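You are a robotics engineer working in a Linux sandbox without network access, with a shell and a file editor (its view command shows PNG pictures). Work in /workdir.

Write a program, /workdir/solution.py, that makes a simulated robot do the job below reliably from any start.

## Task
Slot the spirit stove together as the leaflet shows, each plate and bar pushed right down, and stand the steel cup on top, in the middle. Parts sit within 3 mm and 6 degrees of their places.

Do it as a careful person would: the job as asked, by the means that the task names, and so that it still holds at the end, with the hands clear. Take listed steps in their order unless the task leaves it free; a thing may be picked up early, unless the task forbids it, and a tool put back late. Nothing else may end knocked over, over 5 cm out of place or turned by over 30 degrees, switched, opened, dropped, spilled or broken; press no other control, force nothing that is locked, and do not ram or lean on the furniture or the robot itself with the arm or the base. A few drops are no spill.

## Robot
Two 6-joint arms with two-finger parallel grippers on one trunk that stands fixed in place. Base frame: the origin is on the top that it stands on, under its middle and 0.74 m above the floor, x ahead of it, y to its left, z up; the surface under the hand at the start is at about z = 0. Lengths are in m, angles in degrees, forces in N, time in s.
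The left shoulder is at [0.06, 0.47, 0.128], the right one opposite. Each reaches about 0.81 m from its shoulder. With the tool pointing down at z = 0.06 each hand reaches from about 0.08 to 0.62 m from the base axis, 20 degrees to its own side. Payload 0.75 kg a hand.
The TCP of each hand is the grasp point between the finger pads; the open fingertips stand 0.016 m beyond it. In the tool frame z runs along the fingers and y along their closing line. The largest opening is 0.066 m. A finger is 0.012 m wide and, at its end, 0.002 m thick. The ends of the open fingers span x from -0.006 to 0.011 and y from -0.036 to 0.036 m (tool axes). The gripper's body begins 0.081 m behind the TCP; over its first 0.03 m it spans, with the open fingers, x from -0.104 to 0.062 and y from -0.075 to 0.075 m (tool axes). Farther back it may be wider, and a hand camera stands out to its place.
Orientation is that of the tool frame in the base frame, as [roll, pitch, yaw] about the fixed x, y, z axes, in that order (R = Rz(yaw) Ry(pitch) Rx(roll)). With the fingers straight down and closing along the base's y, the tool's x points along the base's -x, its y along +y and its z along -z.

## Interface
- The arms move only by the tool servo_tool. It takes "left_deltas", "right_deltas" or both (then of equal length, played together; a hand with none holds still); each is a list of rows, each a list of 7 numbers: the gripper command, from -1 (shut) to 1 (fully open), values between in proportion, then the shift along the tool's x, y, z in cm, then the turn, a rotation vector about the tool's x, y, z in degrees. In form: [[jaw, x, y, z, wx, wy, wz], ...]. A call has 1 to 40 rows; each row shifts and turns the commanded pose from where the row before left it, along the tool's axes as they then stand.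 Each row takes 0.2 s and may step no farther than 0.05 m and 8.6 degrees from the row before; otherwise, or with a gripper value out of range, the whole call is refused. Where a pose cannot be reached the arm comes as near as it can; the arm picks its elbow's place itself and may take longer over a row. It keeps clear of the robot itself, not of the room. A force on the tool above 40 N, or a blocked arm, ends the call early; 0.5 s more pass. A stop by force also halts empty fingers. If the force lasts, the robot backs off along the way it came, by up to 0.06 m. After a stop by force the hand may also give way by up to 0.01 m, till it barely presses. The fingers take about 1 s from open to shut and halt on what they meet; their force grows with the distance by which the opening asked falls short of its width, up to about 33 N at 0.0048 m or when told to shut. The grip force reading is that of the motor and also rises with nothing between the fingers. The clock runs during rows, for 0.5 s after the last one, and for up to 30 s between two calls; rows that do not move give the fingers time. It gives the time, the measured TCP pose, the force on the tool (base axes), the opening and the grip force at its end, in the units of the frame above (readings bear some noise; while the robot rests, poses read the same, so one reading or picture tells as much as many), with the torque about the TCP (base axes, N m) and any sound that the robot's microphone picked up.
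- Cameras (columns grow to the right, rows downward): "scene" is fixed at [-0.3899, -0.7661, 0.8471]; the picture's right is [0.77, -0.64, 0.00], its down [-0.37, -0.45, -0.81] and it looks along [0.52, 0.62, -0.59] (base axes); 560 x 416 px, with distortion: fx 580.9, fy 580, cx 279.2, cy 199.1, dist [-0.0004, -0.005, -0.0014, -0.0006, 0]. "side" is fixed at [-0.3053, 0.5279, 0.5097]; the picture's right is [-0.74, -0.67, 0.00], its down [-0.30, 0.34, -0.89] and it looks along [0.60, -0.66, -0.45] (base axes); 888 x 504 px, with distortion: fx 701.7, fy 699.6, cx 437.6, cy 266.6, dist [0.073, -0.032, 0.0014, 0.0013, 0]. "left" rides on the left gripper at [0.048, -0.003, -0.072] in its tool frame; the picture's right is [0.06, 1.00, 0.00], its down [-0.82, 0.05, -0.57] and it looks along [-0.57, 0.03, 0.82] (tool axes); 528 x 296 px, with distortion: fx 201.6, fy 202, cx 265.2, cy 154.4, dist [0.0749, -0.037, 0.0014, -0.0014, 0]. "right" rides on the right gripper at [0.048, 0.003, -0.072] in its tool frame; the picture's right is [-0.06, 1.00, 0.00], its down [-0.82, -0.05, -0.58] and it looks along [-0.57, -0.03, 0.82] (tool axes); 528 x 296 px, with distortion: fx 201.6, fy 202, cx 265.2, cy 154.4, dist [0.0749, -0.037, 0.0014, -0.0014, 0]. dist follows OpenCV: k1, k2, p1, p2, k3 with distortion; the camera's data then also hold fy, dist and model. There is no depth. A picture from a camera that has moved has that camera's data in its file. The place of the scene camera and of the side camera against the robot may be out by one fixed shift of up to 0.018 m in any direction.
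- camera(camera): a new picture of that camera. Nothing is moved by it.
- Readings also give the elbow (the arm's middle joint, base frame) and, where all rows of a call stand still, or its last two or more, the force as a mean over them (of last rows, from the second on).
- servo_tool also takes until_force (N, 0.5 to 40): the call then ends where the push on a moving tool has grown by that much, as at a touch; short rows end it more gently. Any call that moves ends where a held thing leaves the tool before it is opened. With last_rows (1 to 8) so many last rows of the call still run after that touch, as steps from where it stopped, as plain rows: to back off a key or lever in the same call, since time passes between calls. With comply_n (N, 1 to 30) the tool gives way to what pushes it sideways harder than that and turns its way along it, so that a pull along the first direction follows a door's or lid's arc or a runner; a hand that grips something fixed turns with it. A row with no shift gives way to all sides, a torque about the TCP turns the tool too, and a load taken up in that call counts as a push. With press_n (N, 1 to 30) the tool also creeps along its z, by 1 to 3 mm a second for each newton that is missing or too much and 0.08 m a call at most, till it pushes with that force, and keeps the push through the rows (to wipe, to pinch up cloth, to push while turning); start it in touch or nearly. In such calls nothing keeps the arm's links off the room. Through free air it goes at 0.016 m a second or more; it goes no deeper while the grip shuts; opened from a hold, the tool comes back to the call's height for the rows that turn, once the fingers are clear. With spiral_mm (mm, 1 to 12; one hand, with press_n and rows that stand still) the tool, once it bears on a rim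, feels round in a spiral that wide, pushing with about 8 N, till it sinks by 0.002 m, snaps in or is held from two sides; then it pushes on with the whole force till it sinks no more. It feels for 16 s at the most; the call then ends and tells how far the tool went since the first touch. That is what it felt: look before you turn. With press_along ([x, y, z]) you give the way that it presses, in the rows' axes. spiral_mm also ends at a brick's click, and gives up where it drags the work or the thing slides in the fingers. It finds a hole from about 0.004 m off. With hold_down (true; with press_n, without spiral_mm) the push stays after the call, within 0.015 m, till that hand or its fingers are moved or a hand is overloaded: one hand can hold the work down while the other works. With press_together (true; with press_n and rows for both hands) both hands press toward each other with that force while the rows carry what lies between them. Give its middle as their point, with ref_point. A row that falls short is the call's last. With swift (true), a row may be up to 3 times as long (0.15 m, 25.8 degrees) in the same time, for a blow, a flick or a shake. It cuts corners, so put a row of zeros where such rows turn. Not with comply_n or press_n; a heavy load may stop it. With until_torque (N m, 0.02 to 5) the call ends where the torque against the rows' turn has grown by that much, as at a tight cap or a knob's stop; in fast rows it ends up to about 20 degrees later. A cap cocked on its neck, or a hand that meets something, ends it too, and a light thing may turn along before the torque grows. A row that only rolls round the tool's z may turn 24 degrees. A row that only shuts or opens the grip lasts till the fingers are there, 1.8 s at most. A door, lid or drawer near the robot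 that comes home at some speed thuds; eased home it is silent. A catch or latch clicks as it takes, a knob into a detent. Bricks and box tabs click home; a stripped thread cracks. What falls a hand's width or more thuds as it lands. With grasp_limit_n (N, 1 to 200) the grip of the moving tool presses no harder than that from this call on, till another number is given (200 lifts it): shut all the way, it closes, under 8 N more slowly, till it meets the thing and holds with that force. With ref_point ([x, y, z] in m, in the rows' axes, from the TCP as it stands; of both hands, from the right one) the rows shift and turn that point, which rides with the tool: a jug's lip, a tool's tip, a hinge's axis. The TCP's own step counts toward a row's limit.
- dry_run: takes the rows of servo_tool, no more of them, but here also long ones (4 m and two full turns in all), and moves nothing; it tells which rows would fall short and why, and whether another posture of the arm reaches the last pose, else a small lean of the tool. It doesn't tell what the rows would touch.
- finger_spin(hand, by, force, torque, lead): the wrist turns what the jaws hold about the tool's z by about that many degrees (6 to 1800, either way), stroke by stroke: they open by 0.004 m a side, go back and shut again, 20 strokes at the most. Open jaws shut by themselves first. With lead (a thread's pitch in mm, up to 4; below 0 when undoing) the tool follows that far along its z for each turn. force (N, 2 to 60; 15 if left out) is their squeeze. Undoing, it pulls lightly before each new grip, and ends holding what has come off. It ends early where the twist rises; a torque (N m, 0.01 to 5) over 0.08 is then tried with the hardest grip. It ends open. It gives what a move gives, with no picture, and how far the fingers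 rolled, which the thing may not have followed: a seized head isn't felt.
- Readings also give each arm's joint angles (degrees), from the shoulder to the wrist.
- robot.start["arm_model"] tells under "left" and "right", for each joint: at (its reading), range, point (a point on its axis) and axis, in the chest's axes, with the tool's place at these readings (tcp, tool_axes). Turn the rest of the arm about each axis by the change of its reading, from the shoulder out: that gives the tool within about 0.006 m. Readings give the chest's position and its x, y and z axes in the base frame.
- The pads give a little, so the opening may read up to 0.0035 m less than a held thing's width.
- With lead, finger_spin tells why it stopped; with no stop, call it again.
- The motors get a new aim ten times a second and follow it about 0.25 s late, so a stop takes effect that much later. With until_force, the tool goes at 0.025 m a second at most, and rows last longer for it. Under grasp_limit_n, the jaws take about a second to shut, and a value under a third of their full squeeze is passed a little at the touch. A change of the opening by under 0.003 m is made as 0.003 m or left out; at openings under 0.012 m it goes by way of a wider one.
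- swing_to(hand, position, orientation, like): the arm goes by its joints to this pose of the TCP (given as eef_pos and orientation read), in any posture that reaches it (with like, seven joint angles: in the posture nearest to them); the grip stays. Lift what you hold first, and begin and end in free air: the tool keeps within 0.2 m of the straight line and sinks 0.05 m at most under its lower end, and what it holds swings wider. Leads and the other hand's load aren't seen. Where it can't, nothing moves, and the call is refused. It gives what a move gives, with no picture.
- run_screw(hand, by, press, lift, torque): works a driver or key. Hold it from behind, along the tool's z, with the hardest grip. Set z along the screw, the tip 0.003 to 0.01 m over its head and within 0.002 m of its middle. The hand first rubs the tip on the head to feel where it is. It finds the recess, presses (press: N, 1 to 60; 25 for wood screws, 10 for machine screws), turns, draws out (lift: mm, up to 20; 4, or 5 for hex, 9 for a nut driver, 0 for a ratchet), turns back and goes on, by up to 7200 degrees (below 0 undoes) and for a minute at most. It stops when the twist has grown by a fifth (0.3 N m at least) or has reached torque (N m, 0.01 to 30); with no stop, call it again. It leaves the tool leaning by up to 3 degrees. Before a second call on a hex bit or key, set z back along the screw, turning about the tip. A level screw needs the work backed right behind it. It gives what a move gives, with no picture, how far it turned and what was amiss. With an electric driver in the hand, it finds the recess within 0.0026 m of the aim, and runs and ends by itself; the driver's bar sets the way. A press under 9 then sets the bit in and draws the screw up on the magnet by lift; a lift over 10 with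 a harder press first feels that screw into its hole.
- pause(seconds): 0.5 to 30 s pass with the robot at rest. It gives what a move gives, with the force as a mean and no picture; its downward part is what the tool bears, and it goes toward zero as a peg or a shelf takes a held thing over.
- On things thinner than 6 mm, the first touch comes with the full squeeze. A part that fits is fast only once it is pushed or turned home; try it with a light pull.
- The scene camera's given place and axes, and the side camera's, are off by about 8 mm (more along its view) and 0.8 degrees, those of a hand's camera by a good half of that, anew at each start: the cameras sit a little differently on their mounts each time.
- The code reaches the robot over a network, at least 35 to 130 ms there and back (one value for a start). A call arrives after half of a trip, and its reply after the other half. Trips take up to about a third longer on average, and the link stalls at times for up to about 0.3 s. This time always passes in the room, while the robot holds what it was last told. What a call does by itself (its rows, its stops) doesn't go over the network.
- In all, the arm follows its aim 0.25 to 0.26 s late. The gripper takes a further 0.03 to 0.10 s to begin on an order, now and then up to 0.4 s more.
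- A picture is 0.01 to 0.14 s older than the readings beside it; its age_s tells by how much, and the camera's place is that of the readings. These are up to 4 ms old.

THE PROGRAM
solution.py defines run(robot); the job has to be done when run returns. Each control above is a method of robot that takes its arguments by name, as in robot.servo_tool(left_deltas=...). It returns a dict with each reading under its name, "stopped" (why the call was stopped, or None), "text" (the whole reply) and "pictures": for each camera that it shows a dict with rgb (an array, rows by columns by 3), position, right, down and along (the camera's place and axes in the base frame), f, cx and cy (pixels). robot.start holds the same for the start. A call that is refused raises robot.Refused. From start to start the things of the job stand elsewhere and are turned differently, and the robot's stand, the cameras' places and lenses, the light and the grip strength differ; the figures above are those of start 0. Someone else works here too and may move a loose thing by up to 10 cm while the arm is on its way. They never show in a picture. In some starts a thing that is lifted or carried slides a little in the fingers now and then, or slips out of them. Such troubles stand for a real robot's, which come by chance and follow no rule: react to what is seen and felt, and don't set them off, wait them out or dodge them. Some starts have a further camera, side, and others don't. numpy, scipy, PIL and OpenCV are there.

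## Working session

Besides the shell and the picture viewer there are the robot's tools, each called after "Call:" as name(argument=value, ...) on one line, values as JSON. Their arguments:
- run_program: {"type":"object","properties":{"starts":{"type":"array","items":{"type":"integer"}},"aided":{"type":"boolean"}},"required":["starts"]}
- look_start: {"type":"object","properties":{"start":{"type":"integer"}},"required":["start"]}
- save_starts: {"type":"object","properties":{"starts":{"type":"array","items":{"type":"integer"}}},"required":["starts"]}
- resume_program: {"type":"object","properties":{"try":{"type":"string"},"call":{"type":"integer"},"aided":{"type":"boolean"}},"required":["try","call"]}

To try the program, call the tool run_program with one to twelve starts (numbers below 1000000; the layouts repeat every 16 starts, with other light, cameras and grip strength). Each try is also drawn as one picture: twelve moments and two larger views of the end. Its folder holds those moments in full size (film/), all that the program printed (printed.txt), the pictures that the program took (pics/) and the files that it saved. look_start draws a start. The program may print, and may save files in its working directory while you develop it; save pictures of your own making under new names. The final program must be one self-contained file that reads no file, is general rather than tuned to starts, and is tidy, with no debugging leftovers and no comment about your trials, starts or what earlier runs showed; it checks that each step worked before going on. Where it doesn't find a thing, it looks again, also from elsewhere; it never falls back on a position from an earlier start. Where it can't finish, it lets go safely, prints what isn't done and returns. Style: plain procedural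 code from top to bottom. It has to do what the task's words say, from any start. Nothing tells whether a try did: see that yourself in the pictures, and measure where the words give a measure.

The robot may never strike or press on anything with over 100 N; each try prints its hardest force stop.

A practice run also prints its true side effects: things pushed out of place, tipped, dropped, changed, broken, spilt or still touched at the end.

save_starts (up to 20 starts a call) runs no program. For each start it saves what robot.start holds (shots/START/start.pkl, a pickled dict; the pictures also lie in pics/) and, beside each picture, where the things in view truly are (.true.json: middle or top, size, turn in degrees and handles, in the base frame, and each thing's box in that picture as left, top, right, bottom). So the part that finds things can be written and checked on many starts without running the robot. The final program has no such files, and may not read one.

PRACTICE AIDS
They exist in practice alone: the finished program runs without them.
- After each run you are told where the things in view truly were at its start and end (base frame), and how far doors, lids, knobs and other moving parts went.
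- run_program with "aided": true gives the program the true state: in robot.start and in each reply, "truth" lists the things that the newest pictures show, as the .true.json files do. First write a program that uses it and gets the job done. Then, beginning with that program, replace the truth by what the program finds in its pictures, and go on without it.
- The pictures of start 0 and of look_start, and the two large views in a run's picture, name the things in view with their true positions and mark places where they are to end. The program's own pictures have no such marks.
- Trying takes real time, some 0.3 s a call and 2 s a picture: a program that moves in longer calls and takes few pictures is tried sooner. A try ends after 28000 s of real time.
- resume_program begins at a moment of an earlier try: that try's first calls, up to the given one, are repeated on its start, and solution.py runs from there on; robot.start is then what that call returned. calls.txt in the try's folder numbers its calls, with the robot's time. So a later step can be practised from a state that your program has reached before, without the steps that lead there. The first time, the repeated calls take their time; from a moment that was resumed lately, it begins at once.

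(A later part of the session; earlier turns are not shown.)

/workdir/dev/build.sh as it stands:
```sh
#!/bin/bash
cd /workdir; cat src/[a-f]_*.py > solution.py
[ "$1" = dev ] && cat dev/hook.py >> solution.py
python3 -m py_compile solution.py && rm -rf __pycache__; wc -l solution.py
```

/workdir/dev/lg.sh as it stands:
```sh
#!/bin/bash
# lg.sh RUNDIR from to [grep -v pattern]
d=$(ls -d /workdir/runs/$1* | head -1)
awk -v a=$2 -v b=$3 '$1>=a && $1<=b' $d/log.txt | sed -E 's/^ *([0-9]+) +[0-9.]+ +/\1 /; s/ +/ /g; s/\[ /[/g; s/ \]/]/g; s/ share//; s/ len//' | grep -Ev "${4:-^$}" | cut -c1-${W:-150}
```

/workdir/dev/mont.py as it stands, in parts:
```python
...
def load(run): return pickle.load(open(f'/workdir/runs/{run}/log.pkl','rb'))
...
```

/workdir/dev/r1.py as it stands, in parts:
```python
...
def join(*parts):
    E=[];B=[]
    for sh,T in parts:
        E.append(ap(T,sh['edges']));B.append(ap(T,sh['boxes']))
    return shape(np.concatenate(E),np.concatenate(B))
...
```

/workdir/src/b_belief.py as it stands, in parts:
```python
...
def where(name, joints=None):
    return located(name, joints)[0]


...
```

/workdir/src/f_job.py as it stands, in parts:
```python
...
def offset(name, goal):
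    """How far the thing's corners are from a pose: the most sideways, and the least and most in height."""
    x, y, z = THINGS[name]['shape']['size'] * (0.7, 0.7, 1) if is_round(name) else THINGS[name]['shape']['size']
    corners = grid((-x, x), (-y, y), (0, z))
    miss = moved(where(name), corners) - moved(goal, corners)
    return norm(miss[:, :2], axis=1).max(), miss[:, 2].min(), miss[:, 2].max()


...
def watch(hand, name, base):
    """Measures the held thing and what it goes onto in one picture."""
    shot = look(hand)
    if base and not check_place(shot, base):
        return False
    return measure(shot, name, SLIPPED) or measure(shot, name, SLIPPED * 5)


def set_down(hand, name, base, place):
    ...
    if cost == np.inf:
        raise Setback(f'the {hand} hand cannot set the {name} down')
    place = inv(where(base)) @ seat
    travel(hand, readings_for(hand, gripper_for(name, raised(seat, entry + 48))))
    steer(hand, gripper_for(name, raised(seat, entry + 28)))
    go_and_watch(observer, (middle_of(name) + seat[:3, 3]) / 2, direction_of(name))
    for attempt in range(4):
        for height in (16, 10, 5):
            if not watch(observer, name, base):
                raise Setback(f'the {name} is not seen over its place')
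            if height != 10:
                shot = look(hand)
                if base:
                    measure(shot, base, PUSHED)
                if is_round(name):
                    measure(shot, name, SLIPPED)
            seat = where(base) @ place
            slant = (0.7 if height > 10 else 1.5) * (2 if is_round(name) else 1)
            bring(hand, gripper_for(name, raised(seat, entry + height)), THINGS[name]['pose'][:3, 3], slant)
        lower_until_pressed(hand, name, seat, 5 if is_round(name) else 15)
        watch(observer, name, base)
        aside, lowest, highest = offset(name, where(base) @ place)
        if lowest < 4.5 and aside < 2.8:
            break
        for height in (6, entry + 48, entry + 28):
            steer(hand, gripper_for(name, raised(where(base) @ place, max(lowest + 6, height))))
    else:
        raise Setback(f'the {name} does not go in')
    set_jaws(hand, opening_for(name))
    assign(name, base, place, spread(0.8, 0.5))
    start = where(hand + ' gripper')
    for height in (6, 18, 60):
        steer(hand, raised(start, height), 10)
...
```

```bash
cd /workdir && dev/lg.sh 015 257 334 'travel|go_and|plan |/pan|rack' | awk '($1>=257 && $1<=262) || ($1>=278 && $1<=294) || $1>=322' | cut -c1-120; echo; dev/lg.sh 015 398 600 'travel|go_and|plan |/pan|rack|nudge|TRUE|steer' | cut -c1-120; dev/lg.sh 015 524 553 'travel|go_and|plan |/pan|rack' | cut -c1-120
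```

```text
257 fit right/vent plate 0.58 532 tw [-0. -0.4 0. -1.1 0.3 -0.9] chi 3
260 TRUE vent plate [251. 17. 129.] P [49.4 -0.] yaw -83.0 tilt 1 [90. 167.]
260 nudge left [0.9 -0.5 -4.] got [0.6 -0.8 0.2] rot [-0.4 -0.2 -0.] z 162.6 Fz 3.9 w 2.6
261 TRUE vent plate [251. 17. 125.] P [49.4 -0.] yaw -83.0 tilt 1 [87. 164.]
261 nudge left [0. 0.3 -3.] got [0. 0.1 -3.5] rot [0. -0. -0.] z 159.1 Fz 3.8 w 2.6
262 TRUE vent plate [251. 18. 121.] P [49.5 1.] yaw -83.0 tilt 1 [82. 160.]
262 nudge left [0. 0.3 -3.] got [-0.5 0.6 -3.9] rot [0.2 0.1 0.] z 155.2 Fz 3.6 w 2.6
278 TRUE vent plate [251. 18. 64.] P [49.5 1.] yaw -83.0 tilt 1 [25. 103.]
278 nudge left [-0.1 0.2 -8.] got [-0.3 0.1 -5.4] rot [-0.3 -0.2 -0.] z 97.8 Fz 3.1 w 2.6
279 TRUE side plate [210. -49. 44.] P [0.6 -60.5] yaw 7.0 tilt 1 [6. 82.]
279 TRUE vent plate [252. 18. 59.] P [50.5 0.9] yaw -83.0 tilt 1 [19. 98.]
279 nudge left [-0.1 0.3 -8.] got [0.3 -0.1 -5.2] rot [-0.3 -0.2 -0.] z 92.6 Fz 4.0 w 2.6
280 TRUE side plate [209. -48. 44.] P [-0.2 -59.4] yaw 7.0 tilt 0 [6. 82.]
280 TRUE vent plate [251. 18. 51.] P [49.5 1.] yaw -83.0 tilt 1 [11. 90.]
280 nudge left [-0.3 0.5 -8.] got [-0.5 0.6 -8.1] rot [0. 0. -0.] z 84.5 Fz 5.9 w 2.6
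281 TRUE vent plate [251. 18. 48.] P [49.5 1.] yaw -83.0 tilt 1 [8. 87.]
281 nudge left [-0.1 0.3 -3.] got [0.2 -0.2 -3.1] rot [0. 0. -0.] z 81.4 Fz 5.4 w 2.6
282 TRUE side plate [195. 71. 44.] P [0.4 60.4] yaw 7.0 tilt 1 [6. 82.]
282 TRUE vent plate [251. 18. 46.] P [49.5 1.] yaw -83.0 tilt 1 [6. 85.]
282 nudge left [-0.1 0.3 -3.] got [-0.2 0.5 -1.9] rot [0. 0. -0.] z 79.5 Fz 6.9 w 2.6
283 TRUE vent plate [251. 18. 44.] P [49.5 1.] yaw -83.0 tilt 0 [6. 82.]
283 nudge left [-0.1 0.1 -3.] got [0.2 -0.5 -1.7] rot [-0.3 -0.1 -0.] z 77.8 Fz 12.9 w 2.6
284 nudge left [0. -0. -3.] got [0.1 -0. 0.] rot [-0.1 -0. -0.] z 77.8 Fz 16.0 w 2.6
285 TRUE vent plate [252. 18. 44.] P [50.5 0.9] yaw -83.0 tilt 0 [6. 82.]
285 nudge left [0. -0. -3.] got [0.2 -0.4 0.] rot [-0.3 -0.2 0.] z 77.8 Fz 19.1 w 2.6
286 TRUE vent plate [252. 17. 44.] P [50.4 -0.1] yaw -83.0 tilt 0 [6. 82.]
286 nudge left [0. -0. -3.] got [0.3 -0.8 0.] rot [-0.4 -0.2 0.] z 77.9 Fz 21.1 w 2.6
287 nudge left [0. 0. 6.9] got [-0.2 -0.1 0.] rot [-0. 0. -0.] z 77.9 Fz 4.5 w 2.6
289 fit right/vent plate 0.54 288 tw [0.1 2.1 -0.2 -2.3 -0.4 0.5] chi 11
289 offset vent plate [3. -2.7 3.1]
290 TRUE side plate [194. 71. 44.] P [-0.6 60.5] yaw 8.0 tilt 0 [6. 82.]
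290 TRUE side plate [209. -48. 44.] P [-0.2 -59.4] yaw 8.0 tilt 0 [6. 82.]
290 steer left z 83.3 err [-1. 0.9 -5.7] rot [0.4 0.1 -0.1] Fz 0.7 w 2.6
291 TRUE side plate [208. -49. 44.] P [-1.4 -60.3] yaw 7.0 tilt 0 [6. 82.]
291 TRUE vent plate [251. 17. 153.] P [49.4 -0.] yaw -83.0 tilt 3 [111. 195.]
291 steer left z 201.3 err [-0.6 -0. -14.6] rot [2. 0.9 0.2] Fz -7.6 w 2.6
292 TRUE vent plate [254. 15. 146.] P [52.1 -2.4] yaw -83.0 tilt 4 [102. 189.]
292 steer left z 181.3 err [1.7 -1.2 -2.3] rot [0.6 -0.1 -0.2] Fz 5.1 w 2.6
293 TRUE vent plate [254. 15. 145.] P [52.1 -2.4] yaw -83.0 tilt 4 [102. 189.]
294 fit right/vent plate 0.63 560 tw [0.1 -4.3 0.5 4.1 2. -0.4] chi 94
294 fit right/vent plate 0.41 557 tw [0. -0.2 -0.1 0.9 0.9 0.7] chi 6
322 TRUE side plate [193. 71. 44.] P [-1.6 60.6] yaw 7.0 tilt 0 [6. 82.]
322 TRUE vent plate [250. 18. 47.] P [48.5 1.1] yaw -83.0 tilt 2 [6. 87.]
322 nudge left [-0.5 -0.1 -3.] got [-0.5 -0. -3.3] rot [-0.1 -0. 0.1] z 79.8 Fz 6.4 w 2.6
323 TRUE vent plate [250. 17. 46.] P [48.4 0.1] yaw -83.0 tilt 1 [6. 85.]
323 nudge left [-0.3 -0. -3.] got [0.3 -0.7 -1.] rot [-0.3 -0.2 -0.] z 78.8 Fz 7.5 w 2.6
324 TRUE vent plate [250. 17. 44.] P [48.4 0.1] yaw -83.0 tilt 0 [6. 82.]
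324 nudge left [-0.5 0.4 -3.] got [0.1 -0.2 -1.5] rot [-0.1 -0.1 -0.] z 77.3 Fz 8.6 w 2.6
325 nudge left [-0.6 0.5 -3.] got [0. -0. 0.] rot [-0.2 -0. -0.] z 77.3 Fz 17.1 w 2.6
326 nudge left [0. -0. -3.] got [0. -0. -0.1] rot [-0.2 -0.1 -0.] z 77.2 Fz 19.7 w 2.6
327 nudge left [0. -0. -3.] got [0. -0. 0.] rot [-0.2 -0. -0.] z 77.2 Fz 21.8 w 2.6
328 nudge left [0. 0. 7.4] got [0. -0. 0.] rot [-0.1 -0. -0.] z 77.2 Fz 6.2 w 2.6
329 TRUE side plate [193. 70. 44.] P [-1.7 59.7] yaw 7.0 tilt 1 [6. 82.]
330 fit right/vent plate 0.48 241 tw [0.2 1.8 -0.6 -2.3 -0.2 0.1] chi 10
330 offset vent plate [2.2 -4. 2.3]
331 jaws left 26 -> 25.5
332 steer left z 79.1 err [-1.3 3. -5.6] rot [1. 0.4 0.] Fz -2.4 w 25.5
333 steer left z 91.1 err [-1. 0.9 -8.4] rot [0.9 0.5 0.] Fz -6.6 w 25.5
334 steer left z 133.1 err [-0.1 0.3 -3.9] rot [0.6 0.2 -0.2] Fz -7.0 w 25.5

412 jaws left 0 -> 1.7
415 > set_down left long bar pan
420 fit right/long bar 0.64 178 tw [-0.6 0.3 0.3 1. 0.2 0.] chi 2
425 fit right/long bar 0.64 171 tw [1.5 -0.4 0. 0.2 0.2 0.1] chi 1
428 fit right/long bar 0.60 171 tw [0.2 -0.4 0.1 0.2 0.1 0.1] chi 1
445 fit right/long bar 0.65 131 tw [0.2 -0.1 0. -0.3 0.1 0.3] chi 0
445 offset long bar [0.4 -0.7 1.1]
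446 jaws left 26 -> 25.8
451 fit right/long bar 0.59 268 tw [-0. -0.1 0.6 -0.2 -0. 0.4] chi 1
451 SET long bar [-0.1 -0.2 0.4 -0.1 0.1 0.2]
451 > take short bar
463 jaws right 0 -> 1.7
466 > set_down right short bar pan
471 fit left/short bar 0.87 328 tw [0.1 -0.2 0.5 -0.4 -0.7 0.5] chi 1
476 fit left/short bar 0.76 357 tw [0.7 -0. 0.1 0.1 0.1 0.1] chi 0
479 fit left/short bar 0.72 375 tw [1. -0.2 0.5 0.2 -0.2 -0.4] chi 1
501 fit left/short bar 0.77 272 tw [-0.4 -0.1 0.1 -0.8 -0.6 0.3] chi 5
501 offset short bar [1.5 -0.9 0.8]
502 jaws right 26 -> 25.8
507 fit left/short bar 0.76 351 tw [0.2 -0.5 0.6 0.5 0.5 -0.1] chi 2
507 SET short bar [-0.1 -0.3 0.3 0.4 0.3 -0.1]
507 > take cup
510 fit right/cup 0.63 787 tw [-0.1 0.1 -0.1 -0.6 -0.1 0.] chi 1
513 fit right/cup 0.64 808 tw [-0.1 -0. 0.2 0.2 0.1 0.1] chi 1
520 jaws right 0 -> 2.9
523 > set_down right cup pan
529 fit left/cup 0.79 337 tw [-0.3 -0.8 -0. 0.1 3.1 -0.9] chi 5
531 fit right/cup 0.64 744 tw [0.1 0.6 0.2 0.2 -0.8 -0.1] chi 4
534 fit left/cup 0.78 336 tw [-0.8 0.6 -0. -1.8 0.5 -1.3] chi 5
537 fit left/cup 0.75 336 tw [-0.3 0.3 -0. -1.4 0.7 -0.9] chi 2
539 fit right/cup 0.60 746 tw [0.1 -0. 0. 0.1 -0.1 -0.5] chi 2
546 fit left/cup 0.76 336 tw [-0.6 -0.3 0. -1. -0.4 -0.8] chi 5
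546 offset cup [0.9 0.1 0.8]
547 jaws right 26 -> 25.8
552 fit left/cup 0.77 390 tw [-1. -0.4 0. -0.9 -0. -1.] chi 3
552 SET cup [-0.7 -0.4 -0. -0.1 -0.3 -0.3]
554 cal [('left', array([-0.2, 0.4, 0.3, -0. , -1. , 3.8, 0. , -0. , -0.1, -0.2, -0. , 0.])), ('right', array([0.1, -0.1
524 TRUE steel cup [424. -179. 90.] P [197.2 -215.6] yaw 66.0 tilt 0 [54. 125.]
525 TRUE steel cup [198. 26. 182.] P [-2.1 15.4] yaw 105.0 tilt 1 [146. 218.]
526 TRUE steel cup [197. 27. 157.] P [-3. 16.5] yaw 105.0 tilt 1 [121. 193.]
526 steer right z 186.7 err [-0.4 1.4 0.6] rot [-0.2 -0.2 -0.2] Fz 6.4 w 2.9
527 TRUE steel cup [197. 27. 156.] P [-3. 16.5] yaw 105.0 tilt 1 [120. 192.]
528 TRUE steel cup [197. 26. 156.] P [-3.1 15.5] yaw 105.0 tilt 1 [120. 192.]
529 fit left/cup 0.79 337 tw [-0.3 -0.8 -0. 0.1 3.1 -0.9] chi 5
531 fit right/cup 0.64 744 tw [0.1 0.6 0.2 0.2 -0.8 -0.1] chi 4
532 TRUE steel cup [199. 26. 141.] P [-1.1 15.3] yaw 105.0 tilt 1 [105. 177.]
532 nudge right [2. -1.2 -11.6] got [1.8 -0.6 -14.8] rot [-0.3 0.1 0.] z 171.1 Fz 4.8 w 2.9
533 TRUE steel cup [199. 25. 140.] P [-1.3 14.3] yaw 105.0 tilt 1 [104. 176.]
534 fit left/cup 0.78 336 tw [-0.8 0.6 -0. -1.8 0.5 -1.3] chi 5
535 TRUE steel cup [199. 25. 139.] P [-1.3 14.3] yaw 105.0 tilt 1 [103. 174.]
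535 nudge right [-0. 0. -1.7] got [-0.1 -0.1 -1.3] rot [0. -0. 0.] z 168.8 Fz 4.6 w 2.9
536 TRUE steel cup [199. 25. 138.] P [-1.3 14.3] yaw 105.0 tilt 1 [103. 174.]
537 fit left/cup 0.75 336 tw [-0.3 0.3 -0. -1.4 0.7 -0.9] chi 2
539 fit right/cup 0.60 746 tw [0.1 -0. 0. 0.1 -0.1 -0.5] chi 2
540 TRUE steel cup [200. 25. 135.] P [-0.3 14.1] yaw 105.0 tilt 1 [100. 171.]
540 nudge right [0.2 0.6 -4.9] got [0.7 0.3 -3.] rot [0.1 -0. 0.] z 165.4 Fz 5.1 w 2.9
541 TRUE steel cup [200. 26. 132.] P [-0.2 15.1] yaw 105.0 tilt 1 [96. 168.]
541 nudge right [-0.2 0.1 -3.] got [-0. 0.2 -3.4] rot [0.1 -0. 0.] z 162.0 Fz 5.0 w 2.9
542 TRUE steel cup [200. 26. 130.] P [-0.2 15.1] yaw 105.0 tilt 1 [94. 166.]
542 nudge right [-0.2 -0. -3.] got [-0. 0.1 -2.1] rot [-0. -0. 0.] z 159.9 Fz 4.0 w 2.9
543 TRUE side plate [210. -48. 44.] P [0.8 -59.5] yaw 7.0 tilt 1 [6. 82.]
543 TRUE long pot bar [203. 12. 81.] P [1.1 0.9] yaw -83.0 tilt 1 [68. 94.]
543 TRUE steel cup [200. 26. 129.] P [-0.2 15.1] yaw 105.0 tilt 1 [93. 165.]
543 nudge right [-0.2 -0.1 -3.] got [-0.1 0.4 -1.1] rot [0.2 -0. 0.] z 158.9 Fz 9.5 w 2.9
544 nudge right [0. 0. 2.5] got [0. -0.2 0.1] rot [0.1 -0. 0.] z 159.0 Fz 5.1 w 2.9
546 fit left/cup 0.76 336 tw [-0.6 -0.3 0. -1. -0.4 -0.8] chi 5
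546 offset cup [0.9 0.1 0.8]
547 TRUE steel cup [200. 26. 129.] P [-0.2 15.1] yaw 105.0 tilt 0 [94. 164.]
547 jaws right 26 -> 25.8
548 steer right z 165.2 err [-0.1 -0.5 -3.2] rot [-0.1 -0.2 0.2] Fz -7.6 w 25.8
549 steer right z 177.2 err [-0.6 -0.4 3.3] rot [0.2 -0. 0.1] Fz -7.4 w 25.8
550 steer right z 219.2 err [-0.2 0.5 1.4] rot [0.3 -0. 0.] Fz -11.8 w 25.8
552 fit left/cup 0.77 390 tw [-1. -0.4 0. -0.9 -0. -1.] chi 3
552 SET cup [-0.7 -0.4 -0. -0.1 -0.3 -0.3]
```

```bash
cd /workdir && ls runs/015_start5 && tail -3 runs/015_start5/calls.txt && cat runs/015_start5/printed.txt | head && python3 - <<'E'
p='src/f_job.py';s=open(p).read()
old=s[s.index("        watch(observer, name, base)\n        aside"):s.index("        for height in (6, entry + 48")]
new='''        height = (where(name) - seat)[2, 3]
        watch(observer, name, base)
        aside, lowest, highest = offset(name, where(base) @ place)
        if min(height, lowest) < 4.5 and aside < 6:
            break
'''
s=s.replace(old,new)
open(p,'w').write(s)
E
dev/build.sh dev
cat > dev/score.py <<'E'
# score.py RUNPREFIX... : end state of aided runs, in the pan's frame
import sys,glob,pickle,numpy as np,re
def score(things):
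    by={}
    for t in things: by.setdefault(t['name'],[]).append(t)
    if 'stove pan' not in by: return 'no pan'
    p=by['stove pan'][0];a=np.radians(p['yaw']+90);R=np.array([[np.cos(a),np.sin(a)],[-np.sin(a),np.cos(a)]])
    out=[];ok=True
    for n,x,y,z in(('spirit burner',0,0,25),('flame ring',0,0,44),('side plate',0,60,44),('vent plate',50,0,44),('door plate',50,0,44),('long pot bar',0,0,81),('short pot bar',0,0,81),('steel cup',0,0,129)):
        if n not in by: out.append(n+' ?');ok=False
        for t in by.get(n,[]):
            c=np.array(t['centre'])*1000
            if n=='steel cup': c[:2]-=14*np.array([np.cos(np.radians(t['yaw'])),np.sin(np.radians(t['yaw']))])
            d=np.r_[R@(c[:2]-np.array(p['centre'][:2])*1000),c[2]-z]
            d[:2]=np.abs(d[:2])-(x,y);e=np.linalg.norm(d)
            ok&=e<3 and t.get('tilt',0)<6
            out.append('%s %.1f%s'%(n.split()[0] if n[0] not in 'f' and n!='spirit burner' and n!='steel cup' else n.split()[1],e,'/t%d'%t['tilt'] if t.get('tilt',0)>1 else ''))
    return ('OK   ' if ok else 'FAIL ')+', '.join(out)
if __name__=='__main__':
  for pre in sys.argv[1:]:
    for d in sorted(glob.glob('/workdir/runs/%s*'%pre)):
        try: start,rec=pickle.load(open(d+'/rec.pkl','rb'))
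        except Exception as e: print(d,e);continue
        last={}
        for n,k,o in rec:
            ts=o.get('truth') or []
            ts=ts['things'] if isinstance(ts,dict) else ts
            for name in {t['name'] for t in ts}:
                some=[t for t in ts if t['name']==name]
                if len(some)>=len(last.get(name,[])): last[name]=some
        L=open(d+'/log.txt').read()
        print(d.split('/')[-1],len(rec),'calls',score(sum(last.values(),[])),'setbacks',L.count('SETBACK'))
E
python3 dev/score.py 015
```

```text
calls.txt
film
film.png
log.txt
pics
printed.txt
rec.pkl
solution.py
552 577.2 s camera
553 581.6 s servo_tool
554 585.6 s servo_tool

1428 solution.py
015_start5 554 calls OK   burner 0.0, ring 0.0, side 0.5, side 0.9, vent 1.0, door 0.6, long 1.4, short 1.4, cup 2.2 setbacks 0
```

Call:
run_program(starts=[0,1,2,3,9,11], aided=true)

```text
start 0: the program ran to its end; ended at 645 s after 628 calls; force stops 0; side effects: none; picture: runs/016_start0/film.png
truly, at the start (base frame, m): stove pan middle [0.25, 0.016, 0.011], turned -109.0 degrees; side plate middle [0.193, 0.217, 0.05], turned -15.0 degrees; side plate middle [0.221, -0.285, 0.05], turned 6.0 degrees; door plate middle [0.215, -0.235, 0.05], turned 6.0 degrees; vent plate middle [0.206, 0.266, 0.05], turned -15.0 degrees; long pot bar middle [0.18, 0.169, 0.025], turned -15.0 degrees; short pot bar middle [0.21, -0.185, 0.025], turned 6.0 degrees; spirit burner middle [0.483, 0.207, 0.019], turned -16.0 degrees; flame ring middle [0.394, 0.064, 0.008], turned -155.0 degrees; steel cup middle [0.448, -0.224, 0.035], turned -120.0 degrees; plate rest middle [0.215, -0.235, 0.011], turned -84.0 degrees; plate rest middle [0.193, 0.217, 0.011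], turned -105.0 degrees; stove leaflet middle [0.645, -0.074, 0.133], turned -84.0 degrees; penlight cell middle [0.265, -0.48, 0.012], turned -90.0 degrees; green flashlight middle [0.38, -0.535, 0.073], turned -81.0 degrees; penlight cell middle [0.265, -0.52, 0.012], turned -90.0 degrees
truly, at the end (base frame, m): stove pan middle [0.25, 0.016, 0.011], turned -109.0 degrees; side plate middle [0.269, 0.073, 0.044], turned -19.0 degrees; side plate middle [0.23, -0.041, 0.044], turned -19.0 degrees; door plate middle [0.297, 0.0, 0.044], turned 71.0 degrees; vent plate middle [0.203, 0.033, 0.044], turned -109.0 degrees; long pot bar middle [0.25, 0.016, 0.081], turned -109.0 degrees; short pot bar middle [0.25, 0.017, 0.081], turned -19.0 degrees; spirit burner middle [0.251, 0.015, 0.025], turned 13.0 degrees; flame ring middle [0.25, 0.015, 0.044], turned -170.0 degrees; steel cup middle [0.259, 0.006, 0.129], turned -48.0 degrees; green flashlight middle [0.38, -0.535, 0.073], turned -81.0 degrees; penlight cell middle [0.265, -0.48, 0.012], turned -90.0 degrees; penlight cell middle [0.265, -0.52, 0.012], turned -90.0 degrees; d cell middle [0.265, -0.569, 0.022], turned -90.0 degrees; battery rest middle [0.265, -0.56, 0.004], turned -90.0 degrees; yellow flashlight middle [0.39, -0.625, 0.098], turned -112.0 degrees

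start 1: the program ran to its end; ended at 147 s after 119 calls; force stops 0; side effects: st ring is still touched; picture: runs/016_start1/film.png
truly, at the start (base frame, m): stove pan middle [0.317, 0.141, 0.011], turned -99.0 degrees; side plate middle [0.243, 0.351, 0.05], turned 28.0 degrees; side plate middle [0.274, -0.146, 0.05], turned -13.0 degrees; door plate middle [0.285, -0.097, 0.05], turned -13.0 degrees; vent plate middle [0.22, 0.395, 0.05], turned 28.0 degrees; long pot bar middle [0.267, 0.307, 0.025], turned 28.0 degrees; short pot bar middle [0.296, -0.048, 0.025], turned -13.0 degrees; spirit burner middle [0.4, 0.342, 0.019], turned -72.0 degrees; flame ring middle [0.458, 0.12, 0.008], turned -33.0 degrees; steel cup middle [0.463, -0.011, 0.035], turned -4.0 degrees; plate rest middle [0.285, -0.097, 0.011], turned -103.0 degrees; plate rest middle [0.243, 0.351, 0.011], turned -62.0 degrees; stove leaflet middle [0.643, 0.119, 0.133], turned -92.0 degrees; penlight cell middle [0.265, -0.33, 0.012], turned -90.0 degrees; penlight cell middle [0.265, -0.37, 0.012], turned -90.0 degrees; green flashlight middle [0.38, -0.385, 0.073], turned -81.0 degrees
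truly, at the end (base frame, m): stove pan middle [0.317, 0.141, 0.011], turned -99.0 degrees; side plate middle [0.243, 0.351, 0.05], turned 28.0 degrees; side plate middle [0.274, -0.146, 0.05], turned -13.0 degrees; door plate middle [0.285, -0.097, 0.05], turned -13.0 degrees; vent plate middle [0.22, 0.395, 0.05], turned 28.0 degrees; long pot bar middle [0.267, 0.307, 0.025], turned 28.0 degrees; short pot bar middle [0.296, -0.048, 0.025], turned -13.0 degrees; spirit burner middle [0.317, 0.141, 0.025], turned -112.0 degrees; flame ring middle [0.317, 0.141, 0.063], turned 94.0 degrees; steel cup middle [0.463, -0.011, 0.035], turned -4.0 degrees; plate rest middle [0.285, -0.097, 0.011], turned -103.0 degrees; plate rest middle [0.243, 0.351, 0.011], turned -62.0 degrees; stove leaflet middle [0.643, 0.119, 0.133], turned -92.0 degrees
 x in a if isinstance(x,(str,float,int))]);return f(*a,**k)
                                                                                            ~^^^^^^^^
  File "solution.py", line 1386, in g
    o=f(*a,**k);s=show(o,*a,**k)
  File "solution.py", line 1279, in set_down
    raise Setback(f'the {name} is not seen over its place')
<run_path>.Setback: the flame ring is not seen over its place

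119  146.6 SETBACK the flame ring is not seen over its place

start 2: the program ran to its end; ended at 543 s after 515 calls; force stops 0; side effects: none; picture: runs/016_start2/film.png
truly, at the start (base frame, m): stove pan middle [0.229, 0.006, 0.011], turned 119.0 degrees; side plate middle [0.387, 0.224, 0.05], turned -5.0 degrees; side plate middle [0.307, -0.31, 0.05], turned 19.0 degrees; door plate middle [0.291, -0.263, 0.05], turned 19.0 degrees; vent plate middle [0.391, 0.274, 0.05], turned -5.0 degrees; long pot bar middle [0.382, 0.174, 0.025], turned -5.0 degrees; short pot bar middle [0.274, -0.216, 0.025], turned 19.0 degrees; spirit burner middle [0.176, 0.262, 0.019], turned -69.0 degrees; flame ring middle [0.376, 0.063, 0.008], turned 96.0 degrees; steel cup middle [0.415, -0.122, 0.035], turned -6.0 degrees; plate rest middle [0.387, 0.224, 0.011], turned -95.0 degrees; plate rest middle [0.291, -0.263, 0.011], turned -71.0 degrees; stove leaflet middle [0.634, 0.011, 0.133], turned -95.0 degrees; penlight cell middle [0.265, -0.48, 0.012], turned -90.0 degrees; green flashlight middle [0.38, -0.535, 0.073], turned -81.0 degrees; penlight cell middle [0.265, -0.52, 0.012], turned -90.0 degrees
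truly, at the end (base frame, m): stove pan middle [0.199, 0.071, 0.011], turned 118.0 degrees; side plate middle [0.172, 0.125, 0.044], turned -152.0 degrees; side plate middle [0.228, 0.019, 0.044], turned 28.0 degrees; door plate middle [0.155, 0.048, 0.044], turned 118.0 degrees; vent plate middle [0.244, 0.095, 0.044], turned -62.0 degrees; long pot bar middle [0.2, 0.072, 0.081], turned -62.0 degrees; short pot bar middle [0.2, 0.072, 0.081], turned 28.0 degrees; spirit burner middle [0.199, 0.07, 0.025], turned -89.0 degrees; flame ring middle [0.2, 0.07, 0.044], turned 65.0 degrees; steel cup middle [0.213, 0.076, 0.129], turned 22.0 degrees; green flashlight middle [0.38, -0.535, 0.073], turned -81.0 degrees; penlight cell middle [0.265, -0.48, 0.012], turned -90.0 degrees; penlight cell middle [0.265, -0.52, 0.012], turned -90.0 degrees; d cell middle [0.265, -0.569, 0.022], turned -90.0 degrees; battery rest middle [0.265, -0.56, 0.004], turned -90.0 degrees; yellow flashlight middle [0.39, -0.625, 0.098], turned -112.0 degrees

start 3: the program ran to its end; ended at 80 s after 60 calls; force stops 0; side effects: none; picture: runs/016_start3/film.png
truly, at the start (base frame, m): stove pan middle [0.192, 0.216, 0.011], turned 84.0 degrees; side plate middle [0.269, 0.438, 0.05], turned 7.0 degrees; side plate middle [0.259, -0.022, 0.05], turned 30.0 degrees; door plate middle [0.234, 0.022, 0.05], turned 30.0 degrees; vent plate middle [0.263, 0.487, 0.05], turned 7.0 degrees; long pot bar middle [0.275, 0.388, 0.025], turned 7.0 degrees; short pot bar middle [0.21, 0.065, 0.025], turned 30.0 degrees; spirit burner middle [0.352, 0.311, 0.019], turned 84.0 degrees; flame ring middle [0.337, 0.214, 0.008], turned -117.0 degrees; steel cup middle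 [0.4, 0.111, 0.035], turned -162.0 degrees; yellow flashlight middle [0.34, -0.425, 0.098], turned -112.0 degrees; green flashlight middle [0.33, -0.335, 0.073], turned -81.0 degrees; flashlight leaflet middle [0.559, -0.625, 0.133], turned -90.0 degrees; d cell middle [0.215, -0.429, 0.022], turned -90.0 degrees; d cell middle [0.215, -0.369, 0.022], turned -90.0 degrees; plate rest middle [0.269, 0.438, 0.011], turned -83.0 degrees
truly, at the end (base frame, m): stove pan middle [0.192, 0.216, 0.011], turned 84.0 degrees; side plate middle [0.269, 0.438, 0.05], turned 7.0 degrees; side plate middle [0.259, -0.022, 0.05], turned 30.0 degrees; door plate middle [0.234, 0.022, 0.05], turned 30.0 degrees; vent plate middle [0.263, 0.487, 0.05], turned 7.0 degrees; long pot bar middle [0.275, 0.388, 0.025], turned 7.0 degrees; short pot bar middle [0.21, 0.065, 0.025], turned 30.0 degrees; spirit burner middle [0.352, 0.311, 0.019], turned 84.0 degrees; flame ring middle [0.337, 0.214, 0.008], turned -117.0 degrees; steel cup middle [0.4, 0.111, 0.035], turned -162.0 degrees; plate rest middle [0.269, 0.438, 0.011], turned -83.0 degrees; plate rest middle [0.234, 0.022, 0.011], turned -60.0 degrees; green flashlight middle [0.33, -0.335, 0.073], turned -81.0 degrees; penlight cell middle [0.215, -0.28, 0.012], turned -90.0 degrees; stove leaflet middle [0.597, 0.16, 0.133], turned -90.0 degrees; penlight cell middle [0.215, -0.32, 0.012], turned -90.0 degrees
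ne: _say('>',name,*[x for x in a if isinstance(x,(str,float,int))]);return f(*a,**k)
                                                                                            ~^^^^^^^^
  File "solution.py", line 1108, in survey
    shots = find(LOOSE)
  File "solution.py", line 1080, in find
    raise Setback('cannot find the ' + ', '.join(names))
<run_path>.Setback: cannot find the second rack

 60   80.2 SETBACK cannot find the second rack

start 9: the program ran to its end; ended at 426 s after 373 calls; force stops 0; side effects: st front is still touched; picture: runs/016_start9/film.png
truly, at the start (base frame, m): stove pan middle [0.223, 0.15, 0.011], turned 0.0 degrees; side plate middle [0.25, 0.353, 0.05], turned 22.0 degrees; side plate middle [0.272, -0.189, 0.05], turned 5.0 degrees; door plate middle [0.267, -0.139, 0.05], turned 5.0 degrees; vent plate middle [0.231, 0.399, 0.05], turned 22.0 degrees; long pot bar middle [0.269, 0.307, 0.025], turned 22.0 degrees; short pot bar middle [0.263, -0.089, 0.025], turned 5.0 degrees; spirit burner middle [0.406, 0.28, 0.019], turned -14.0 degrees; flame ring middle [0.26, -0.003, 0.008], turned 106.0 degrees; steel cup middle [0.411, 0.075, 0.035], turned -10.0 degrees; plate rest middle [0.267, -0.139, 0.011], turned -85.0 degrees; stove leaflet middle [0.591, 0.088, 0.133], turned -91.0 degrees; plate rest middle [0.25, 0.353, 0.011], turned -68.0 degrees; penlight cell middle [0.215, -0.38, 0.012], turned -90.0 degrees; green flashlight middle [0.33, -0.435, 0.073], turned -81.0 degrees; penlight cell middle [0.215, -0.42, 0.012], turned -90.0 degrees
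truly, at the end (base frame, m): stove pan middle [0.223, 0.15, 0.011], turned 0.0 degrees; side plate middle [0.283, 0.151, 0.044], turned -90.0 degrees; side plate middle [0.163, 0.151, 0.044], turned 90.0 degrees; door plate middle [0.234, 0.002, 0.138], turned -14.0 degrees; vent plate middle [0.222, 0.1, 0.044], turned 0.0 degrees; long pot bar middle [0.265, 0.311, 0.025], turned 22.0 degrees; short pot bar middle [0.263, -0.09, 0.025], turned 5.0 degrees; spirit burner middle [0.223, 0.15, 0.025], turned -6.0 degrees; flame ring middle [0.222, 0.15, 0.044], turned 105.0 degrees; steel cup middle [0.411, 0.075, 0.035], turned -10.0 degrees; plate rest middle [0.267, -0.139, 0.011], turned -85.0 degrees; stove leaflet middle [0.591, 0.088, 0.133], turned -91.0 degrees; plate rest middle [0.247, 0.358, 0.011], turned -68.0 degrees; penlight cell middle [0.215, -0.38, 0.012], turned -90.0 degrees; green flashlight middle [0.33, -0.435, 0.073], turned -81.0 degrees
                                                   ~^^^^^^^^
  File "solution.py", line 1230, in pass_over
    steer(giver, start @ pose(z=-back))
    ~~~~~^^^^^^^^^^^^^^^^^^^^^^^^^^^^^^
  File "solution.py", line 1386, in g
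    o=f(*a,**k);s=show(o,*a,**k)
  File "solution.py", line 801, in steer
    raise Setback(f'the {hand} arm does not reach')
<run_path>.Setback: the right arm does not reach

373  425.6 SETBACK the right arm does not reach

start 11: the program ran to its end; ended at 617 s after 519 calls; force stops 0; side effects: none; picture: runs/016_start11/film.png
truly, at the start (base frame, m): stove pan middle [0.268, 0.005, 0.011], turned -131.0 degrees; side plate middle [0.315, 0.213, 0.05], turned 5.0 degrees; side plate middle [0.326, -0.305, 0.05], turned -8.0 degrees; door plate middle [0.333, -0.255, 0.05], turned -8.0 degrees; vent plate middle [0.311, 0.262, 0.05], turned 5.0 degrees; long pot bar middle [0.319, 0.163, 0.025], turned 5.0 degrees; short pot bar middle [0.34, -0.206, 0.025], turned -8.0 degrees; spirit burner middle [0.47, 0.137, 0.019], turned -112.0 degrees; flame ring middle [0.484, -0.024, 0.008], turned 65.0 degrees; steel cup middle [0.469, -0.218, 0.035], turned 109.0 degrees; plate rest middle [0.315, 0.213, 0.011], turned -85.0 degrees; plate rest middle [0.333, -0.255, 0.011], turned -98.0 degrees; stove leaflet middle [0.649, -0.011, 0.133], turned -93.0 degrees; penlight cell middle [0.265, -0.48, 0.012], turned -90.0 degrees; green flashlight middle [0.38, -0.535, 0.073], turned -81.0 degrees; penlight cell middle [0.265, -0.52, 0.012], turned -90.0 degrees
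truly, at the end (base frame, m): stove pan middle [0.268, 0.005, 0.011], turned -131.0 degrees; side plate middle [0.308, 0.05, 0.044], turned -41.0 degrees; side plate middle [0.23, -0.041, 0.044], turned 139.0 degrees; door plate middle [0.307, -0.027, 0.044], turned 49.0 degrees; vent plate middle [0.231, 0.038, 0.044], turned -131.0 degrees; long pot bar middle [0.269, 0.005, 0.081], turned -131.0 degrees; short pot bar middle [0.269, 0.006, 0.081], turned 139.0 degrees; spirit burner middle [0.269, 0.005, 0.025], turned -35.0 degrees; flame ring middle [0.269, 0.006, 0.044], turned 81.0 degrees; steel cup middle [0.26, 0.016, 0.129], turned 133.0 degrees; green flashlight middle [0.38, -0.535, 0.073], turned -81.0 degrees; penlight cell middle [0.265, -0.48, 0.012], turned -90.0 degrees; penlight cell middle [0.265, -0.52, 0.012], turned -90.0 degrees; d cell middle [0.265, -0.569, 0.022], turned -90.0 degrees; battery rest middle [0.265, -0.56, 0.004], turned -90.0 degrees; yellow flashlight middle [0.39, -0.625, 0.098], turned -112.0 degrees
```

```bash
cd /workdir; export OMP_NUM_THREADS=1 OPENBLAS_NUM_THREADS=1; python3 dev/score.py 016; echo; dev/lg.sh 016_start1 95 119 'travel|go_and|plan ' | cut -c1-130; echo; dev/lg.sh 016_start3 1 60 'travel' | grep -E 'second rack|detect' | cut -c1-130; echo;  dev/lg.sh 016_start9 345 373 'plan ' | cut -c1-140
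```

```text
016_start0 628 calls OK   burner 1.4, ring 1.0, side 0.6, side 0.5, vent 0.8, door 0.4, long 0.0, short 1.0, cup 0.5 setbacks 0
016_start1 119 calls FAIL burner 0.0, ring 19.0/t2, side 172.4, side 230.3, vent 250.8, door 244.2, long 182.2, short 198.2, cup 221.5 setbacks 1
016_start11 519 calls OK   burner 1.0, ring 1.4, side 0.7, side 1.5, vent 0.8, door 1.5, long 1.0, short 1.4, cup 1.7 setbacks 0
016_start2 515 calls OK   burner 1.0, ring 1.4, side 1.6, side 1.3, vent 1.0, door 0.5, long 1.4, short 1.4, cup 1.0 setbacks 0
016_start3 60 calls FAIL burner 186.2, ring 149.4, side 177.2, side 192.9, vent 277.1, door 189.0, long 199.0, short 162.1, cup 260.7 setbacks 1
016_start9 373 calls FAIL burner 0.0, ring 1.0, side 1.0, side 1.0, vent 1.0, door 136.2/t3, long 175.6, short 249.7, cup 210.8 setbacks 1

95 fit left/flame ring 0.59 727 tw [-0.1 -0. 0.2 1.1 -0.1 -1.1] chi 5
96 nudge left [-2.8 1.9 -9.9] got [-3.5 3.5 -12.7] rot [0.3 0.4 -0.] z 40.6 Fz 3.6 w 66.1
97 nudge left [0.8 -1.7 -5.2] got [0.3 -0.5 -3.3] rot [-0. 0. -0.] z 37.3 Fz 2.8 w 66.1
98 nudge left [0.5 -1.1 -11.3] got [1.8 -1.6 -10.1] rot [-0. -0.1 -0.1] z 27.2 Fz 2.7 w 66.1
99 nudge left [-1.3 0.5 -6.7] got [1.1 -0.8 -4.] rot [-0.4 -0.4 0.1] z 23.1 Fz 6.2 w 66.1
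100 nudge left [-2.6 1.5 -2.8] got [-3.2 1.7 -6.2] rot [0.3 0.3 -0.] z 16.9 Fz 8.7 w 65.7
101 nudge left [0.7 -0.3 3.5] got [-0.1 0.1 -0.] rot [-0. -0. 0.1] z 16.9 Fz 0.4 w 66.1
102 nudge left [0.8 -0.4 3.5] got [-0.9 1. -0.2] rot [0.3 0.3 0.1] z 16.7 Fz -2.1 w 66.1
103 TRUE flame ring [457. 121. 8.] P [141.4 2.1] yaw -33.0 tilt 0 [0. 16.]
103 jaws left 0 -> 49.9
104 TRUE flame ring [456. 122. 9.] P [140.3 3.] yaw -33.0 tilt 1 [1. 18.]
104 steer left z 21.9 err [-1.7 1.4 -3.7] rot [0.4 0.6 0.] Fz -5.6 w 49.9
105 TRUE flame ring [456. 122. 14.] P [140.3 3.] yaw -33.0 tilt 1 [5. 22.]
105 steer left z 30.9 err [-0.8 0.7 -8.5] rot [0.5 0.6 -0.] Fz -8.9 w 49.9
106 TRUE flame ring [455. 122. 61.] P [139.3 2.8] yaw -33.0 tilt 0 [53. 69.]
106 steer left z 71.9 err [-2. 1.4 -1.6] rot [-0.1 0.1 0.] Fz -9.3 w 49.9
106 > set_down left flame ring pan
107 TRUE flame ring [318. 139. 105.] P [1.3 -1.8] yaw 94.0 tilt 1 [97. 114.]
108 TRUE flame ring [315. 142. 88.] P [-2.1 0.7] yaw 94.0 tilt 1 [79. 96.]
108 steer left z 89.0 err [-1.1 -0.1 7.7] rot [-0.6 -0.6 0.] Fz 6.6 w 49.9
109 TRUE flame ring [315. 142. 87.] P [-2.1 0.7] yaw 94.0 tilt 1 [78. 96.]
111 fit right/pan 0.60 2589 tw [0. -0.1 0. -0.7 0.1 -0.5] chi 1
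111 fit right/flame ring 0.69 77 tw [1.5 -0.7 -0. -0.8 0.4 -0.1] chi 1
112 TRUE flame ring [315. 142. 86.] P [-2.1 0.7] yaw 94.0 tilt 1 [78. 95.]
113 fit left/pan 0.74 3466 tw [0.1 -0. -0. -0.3 0.1 0.6] chi 2
113 fit left/flame ring 0.62 817 tw [-2.6 -0.7 0. 0.5 0. 0.] chi 4
114 TRUE flame ring [316. 143. 68.] P [-1.3 1.8] yaw 94.0 tilt 2 [58. 77.]
114 steer left z 76.6 err [-0. 2.3 -0.7] rot [0.3 0.1 0.2] Fz -0.8 w 49.9
116 fit right/pan 0.58 2390 tw [-0. -0. 0.1 -0.2 -0.4 -0.1] chi 0
116 fit right/flame ring 0.73 45 tw [0. -0.5 0. 0.1 -0. -0.8] chi 1
117 TRUE flame ring [317. 141. 63.] P [0. 0.] yaw 94.0 tilt 2 [54. 72.]
117 nudge left [-0.1 -2. -5.3] got [0.5 -2.1 -4.8] rot [-0.2 -0.1 -0.1] z 71.1 Fz 0.5 w 49.9
119 fit right/pan 0.58 2280 tw [-0. -0. 0. -0.2 -0.3 -0.3] chi 0
119 SETBACK the flame ring is not seen over its place
119 Traceback (most recent call last):
119 cal [('left', array([-0.7, 0.7, 0. , 2.7, -0.3, -0.8, 0. , -0. , -0.1, -0.1, 0.1, 0.])), ('right', array([-0.8, -0.2, 0.2, 2.8

20 detect pan True [202.3 214.5 174.3]
20 detect first rack True [280.1 433.6 7.]
20 fit left/second rack 0.16 1985 tw [0.1 0.1 8.2 7.8 9.3 -0.6] chi 0
20 fit right/second rack 0.23 2713 tw [1.3 3. 3.1 10.2 6.8 -14.5] chi 2
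20 fit left/second rack 0.18 2187 tw [0.1 -0. -8.8 -2.1 6.3 -0.6] chi 0
20 fit right/second rack 0.27 2276 tw [0.7 4.9 -5.1 1.8 -10. 2.3] chi 5
20 detect second rack False 
20 detect burner True [362.4 306.8 -0.1]
20 detect flame ring True [348.7 209.8 0.]
20 detect cup True [423. 113.4 0.1]
40 fit left/second rack 0.17 1508 tw [-0.3 -0. 5.5 3.7 10.8 0.] chi 0
40 fit left/second rack 0.18 2103 tw [0.1 -0.1 2.9 -9.9 -16.8 1.2] chi 0
40 fit right/second rack 0.23 2713 tw [1.3 3. 3.1 10.2 6.8 -14.5] chi 2
40 fit left/second rack 0.17 2213 tw [-0.1 -0.1 -8.4 -0.6 7.1 0.] chi 0
40 detect second rack False 
60 fit left/second rack 0.17 1508 tw [-0.3 -0. 5.5 3.7 10.8 0.1] chi 0
60 fit left/second rack 0.18 2112 tw [0.1 -0.1 3.1 -9.8 -17. 1.2] chi 0
60 fit left/second rack 0.19 2118 tw [0.2 -0.3 8.4 -4.5 1.2 -2.5] chi 1
60 fit right/second rack 0.23 2713 tw [1.3 3. 3.1 10.2 6.8 -14.5] chi 2
60 detect second rack False 
60 SETBACK cannot find the second rack

345 steer right z 122.9 err [0.9 -1.2 -6.9] rot [-0.7 0.8 0.1] Fz 0.7 w 26.1
347 fit right/second rack 0.75 2970 tw [-0.1 0. -0. 0.3 -0.3 0.4] chi 1
348 steer right z 112.9 err [-0.5 -0.6 -0.5] rot [0. 0.2 0.1] Fz 0.1 w 26.1
349 nudge right [0.5 0.6 -7.5] got [0.8 1.5 -3.] rot [0.4 -0.6 -0.1] z 109.5 Fz 1.1 w 26.1
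350 nudge right [-0.5 -1. -17.2] got [0.1 0.5 -10.5] rot [0.7 -0.6 0.1] z 99.0 Fz 3.0 w 26.1
351 nudge right [-0.7 -1.7 -15.4] got [-0.6 -0.7 -10.4] rot [0.5 -0.4 0.2] z 88.6 Fz 5.2 w 26.1
352 nudge right [-0.2 -1.1 -5.] got [-0.5 -0.5 -5.8] rot [-0.1 -0. 0.1] z 82.8 Fz 4.4 w 26.1
353 jaws right 0 -> 2.6
354 TRUE door plate [267. -140. 53.] P [-290. -44.] yaw 5.0 tilt 1 [15. 91.]
354 steer right z 86.1 err [-0. -0.6 -2.3] rot [-0.3 0.3 0.2] Fz -2.7 w 2.6
355 TRUE door plate [265. -140. 58.] P [-290. -42.] yaw 5.0 tilt 1 [19. 97.]
355 steer right z 95.1 err [-1.1 -1. -7.2] rot [-0.6 0.6 -0.1] Fz -9.3 w 2.6
356 TRUE door plate [267. -139. 105.] P [-289. -44.] yaw 5.0 tilt 2 [67. 144.]
356 steer right z 136.1 err [0.1 -0. 0.4] rot [0. -0.1 -0.2] Fz -8.4 w 2.3
356 > pass_over door plate
357 TRUE door plate [268. -138. 107.] P [-288. -45.] yaw 5.0 tilt 2 [68. 145.]
358 TRUE door plate [235. 2. 139.] P [-148. -12.] yaw -14.0 tilt 3 [99. 178.]
358 travel right q [54.8 37.2 49.1 21.2 100.2 71.7] at [298.5 -17.1 170.6] err [0.4 -1.3 7.5]
358 > go_and_watch left -0.258009660129415
359 travel left q [-74.1 -13.7 111.1 11.7 50.9 -18.1] at [197.3 98.4 231.1] err [2.7 1.7 -5.3]
361 fit left/door plate 0.69 744 tw [1.6 -0. 0. 0.8 1.5 0.9] chi 4
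362 TRUE door plate [235. 3. 139.] P [-147. -12.] yaw -14.0 tilt 3 [100. 178.]
362 travel left q [-80. 22.2 58.5 13.8 98.2 117.2] at [182.9 9.9 240.9] err [-1.2 0.1 -0.4]
363 nudge left [6.8 -0.1 -23.8] got [4.3 -3.3 -21.8] rot [-0.1 -0.1 -0.5] z 219.2 Fz 7.6 w 25.8
364 nudge left [6.3 3. -18.6] got [6.5 1.4 -22.7] rot [0.5 0. 0.] z 196.4 Fz 6.4 w 25.8
365 nudge left [3.3 1.1 -11.5] got [3. 0.6 -10.4] rot [-0. -0. 0.] z 186.0 Fz 6.0 w 25.8
366 TRUE door plate [234. 3. 138.] P [-147. -11.] yaw -14.0 tilt 3 [99. 178.]
366 nudge left [2.9 0.4 -12.8] got [3.9 1.3 -12.9] rot [-0.1 0. 0.1] z 173.1 Fz 6.2 w 25.8
367 nudge left [-1. -1. 0.1] got [-0. -0.1 -0.1] rot [-0.1 -0.1 0.2] z 173.0 Fz 2.9 w 25.8
368 nudge left [-1. -0.9 0.2] got [-0.1 -0. -0.1] rot [0. 0. 0.1] z 172.9 Fz -0.5 w 25.8
369 nudge left [-0.9 -0.9 0.3] got [-0.7 -0.9 1.8] rot [-0.1 0. -0.] z 174.8 Fz -6.8 w 25.8
370 jaws left 0 -> 2.6
371 jaws right 26 -> 26.4
372 steer right z 181.2 err [-1.3 -1.2 0.8] rot [0.2 0.1 0.1] Fz -8.1 w 26.4
373 TRUE door plate [234. 2. 138.] P [-148. -11.] yaw -14.0 tilt 3 [99. 177.]
373 steer right z 198.1 err [-0.5 0.2 0.4] rot [-0.3 0.1 -0.2] Fz -10.4 w 26.4
373 SETBACK the right arm does not reach
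373 Traceback (most recent call last):
373 cal [('left', array([-0.1, -0.1, 0.6, -1.1, -1.8, -0.4, 0. , -0. , -0.2, 1.3, 1.3, 0.])), ('right', array([-0.1, 0.1, 0.2, -1.2, -1.1, -
```

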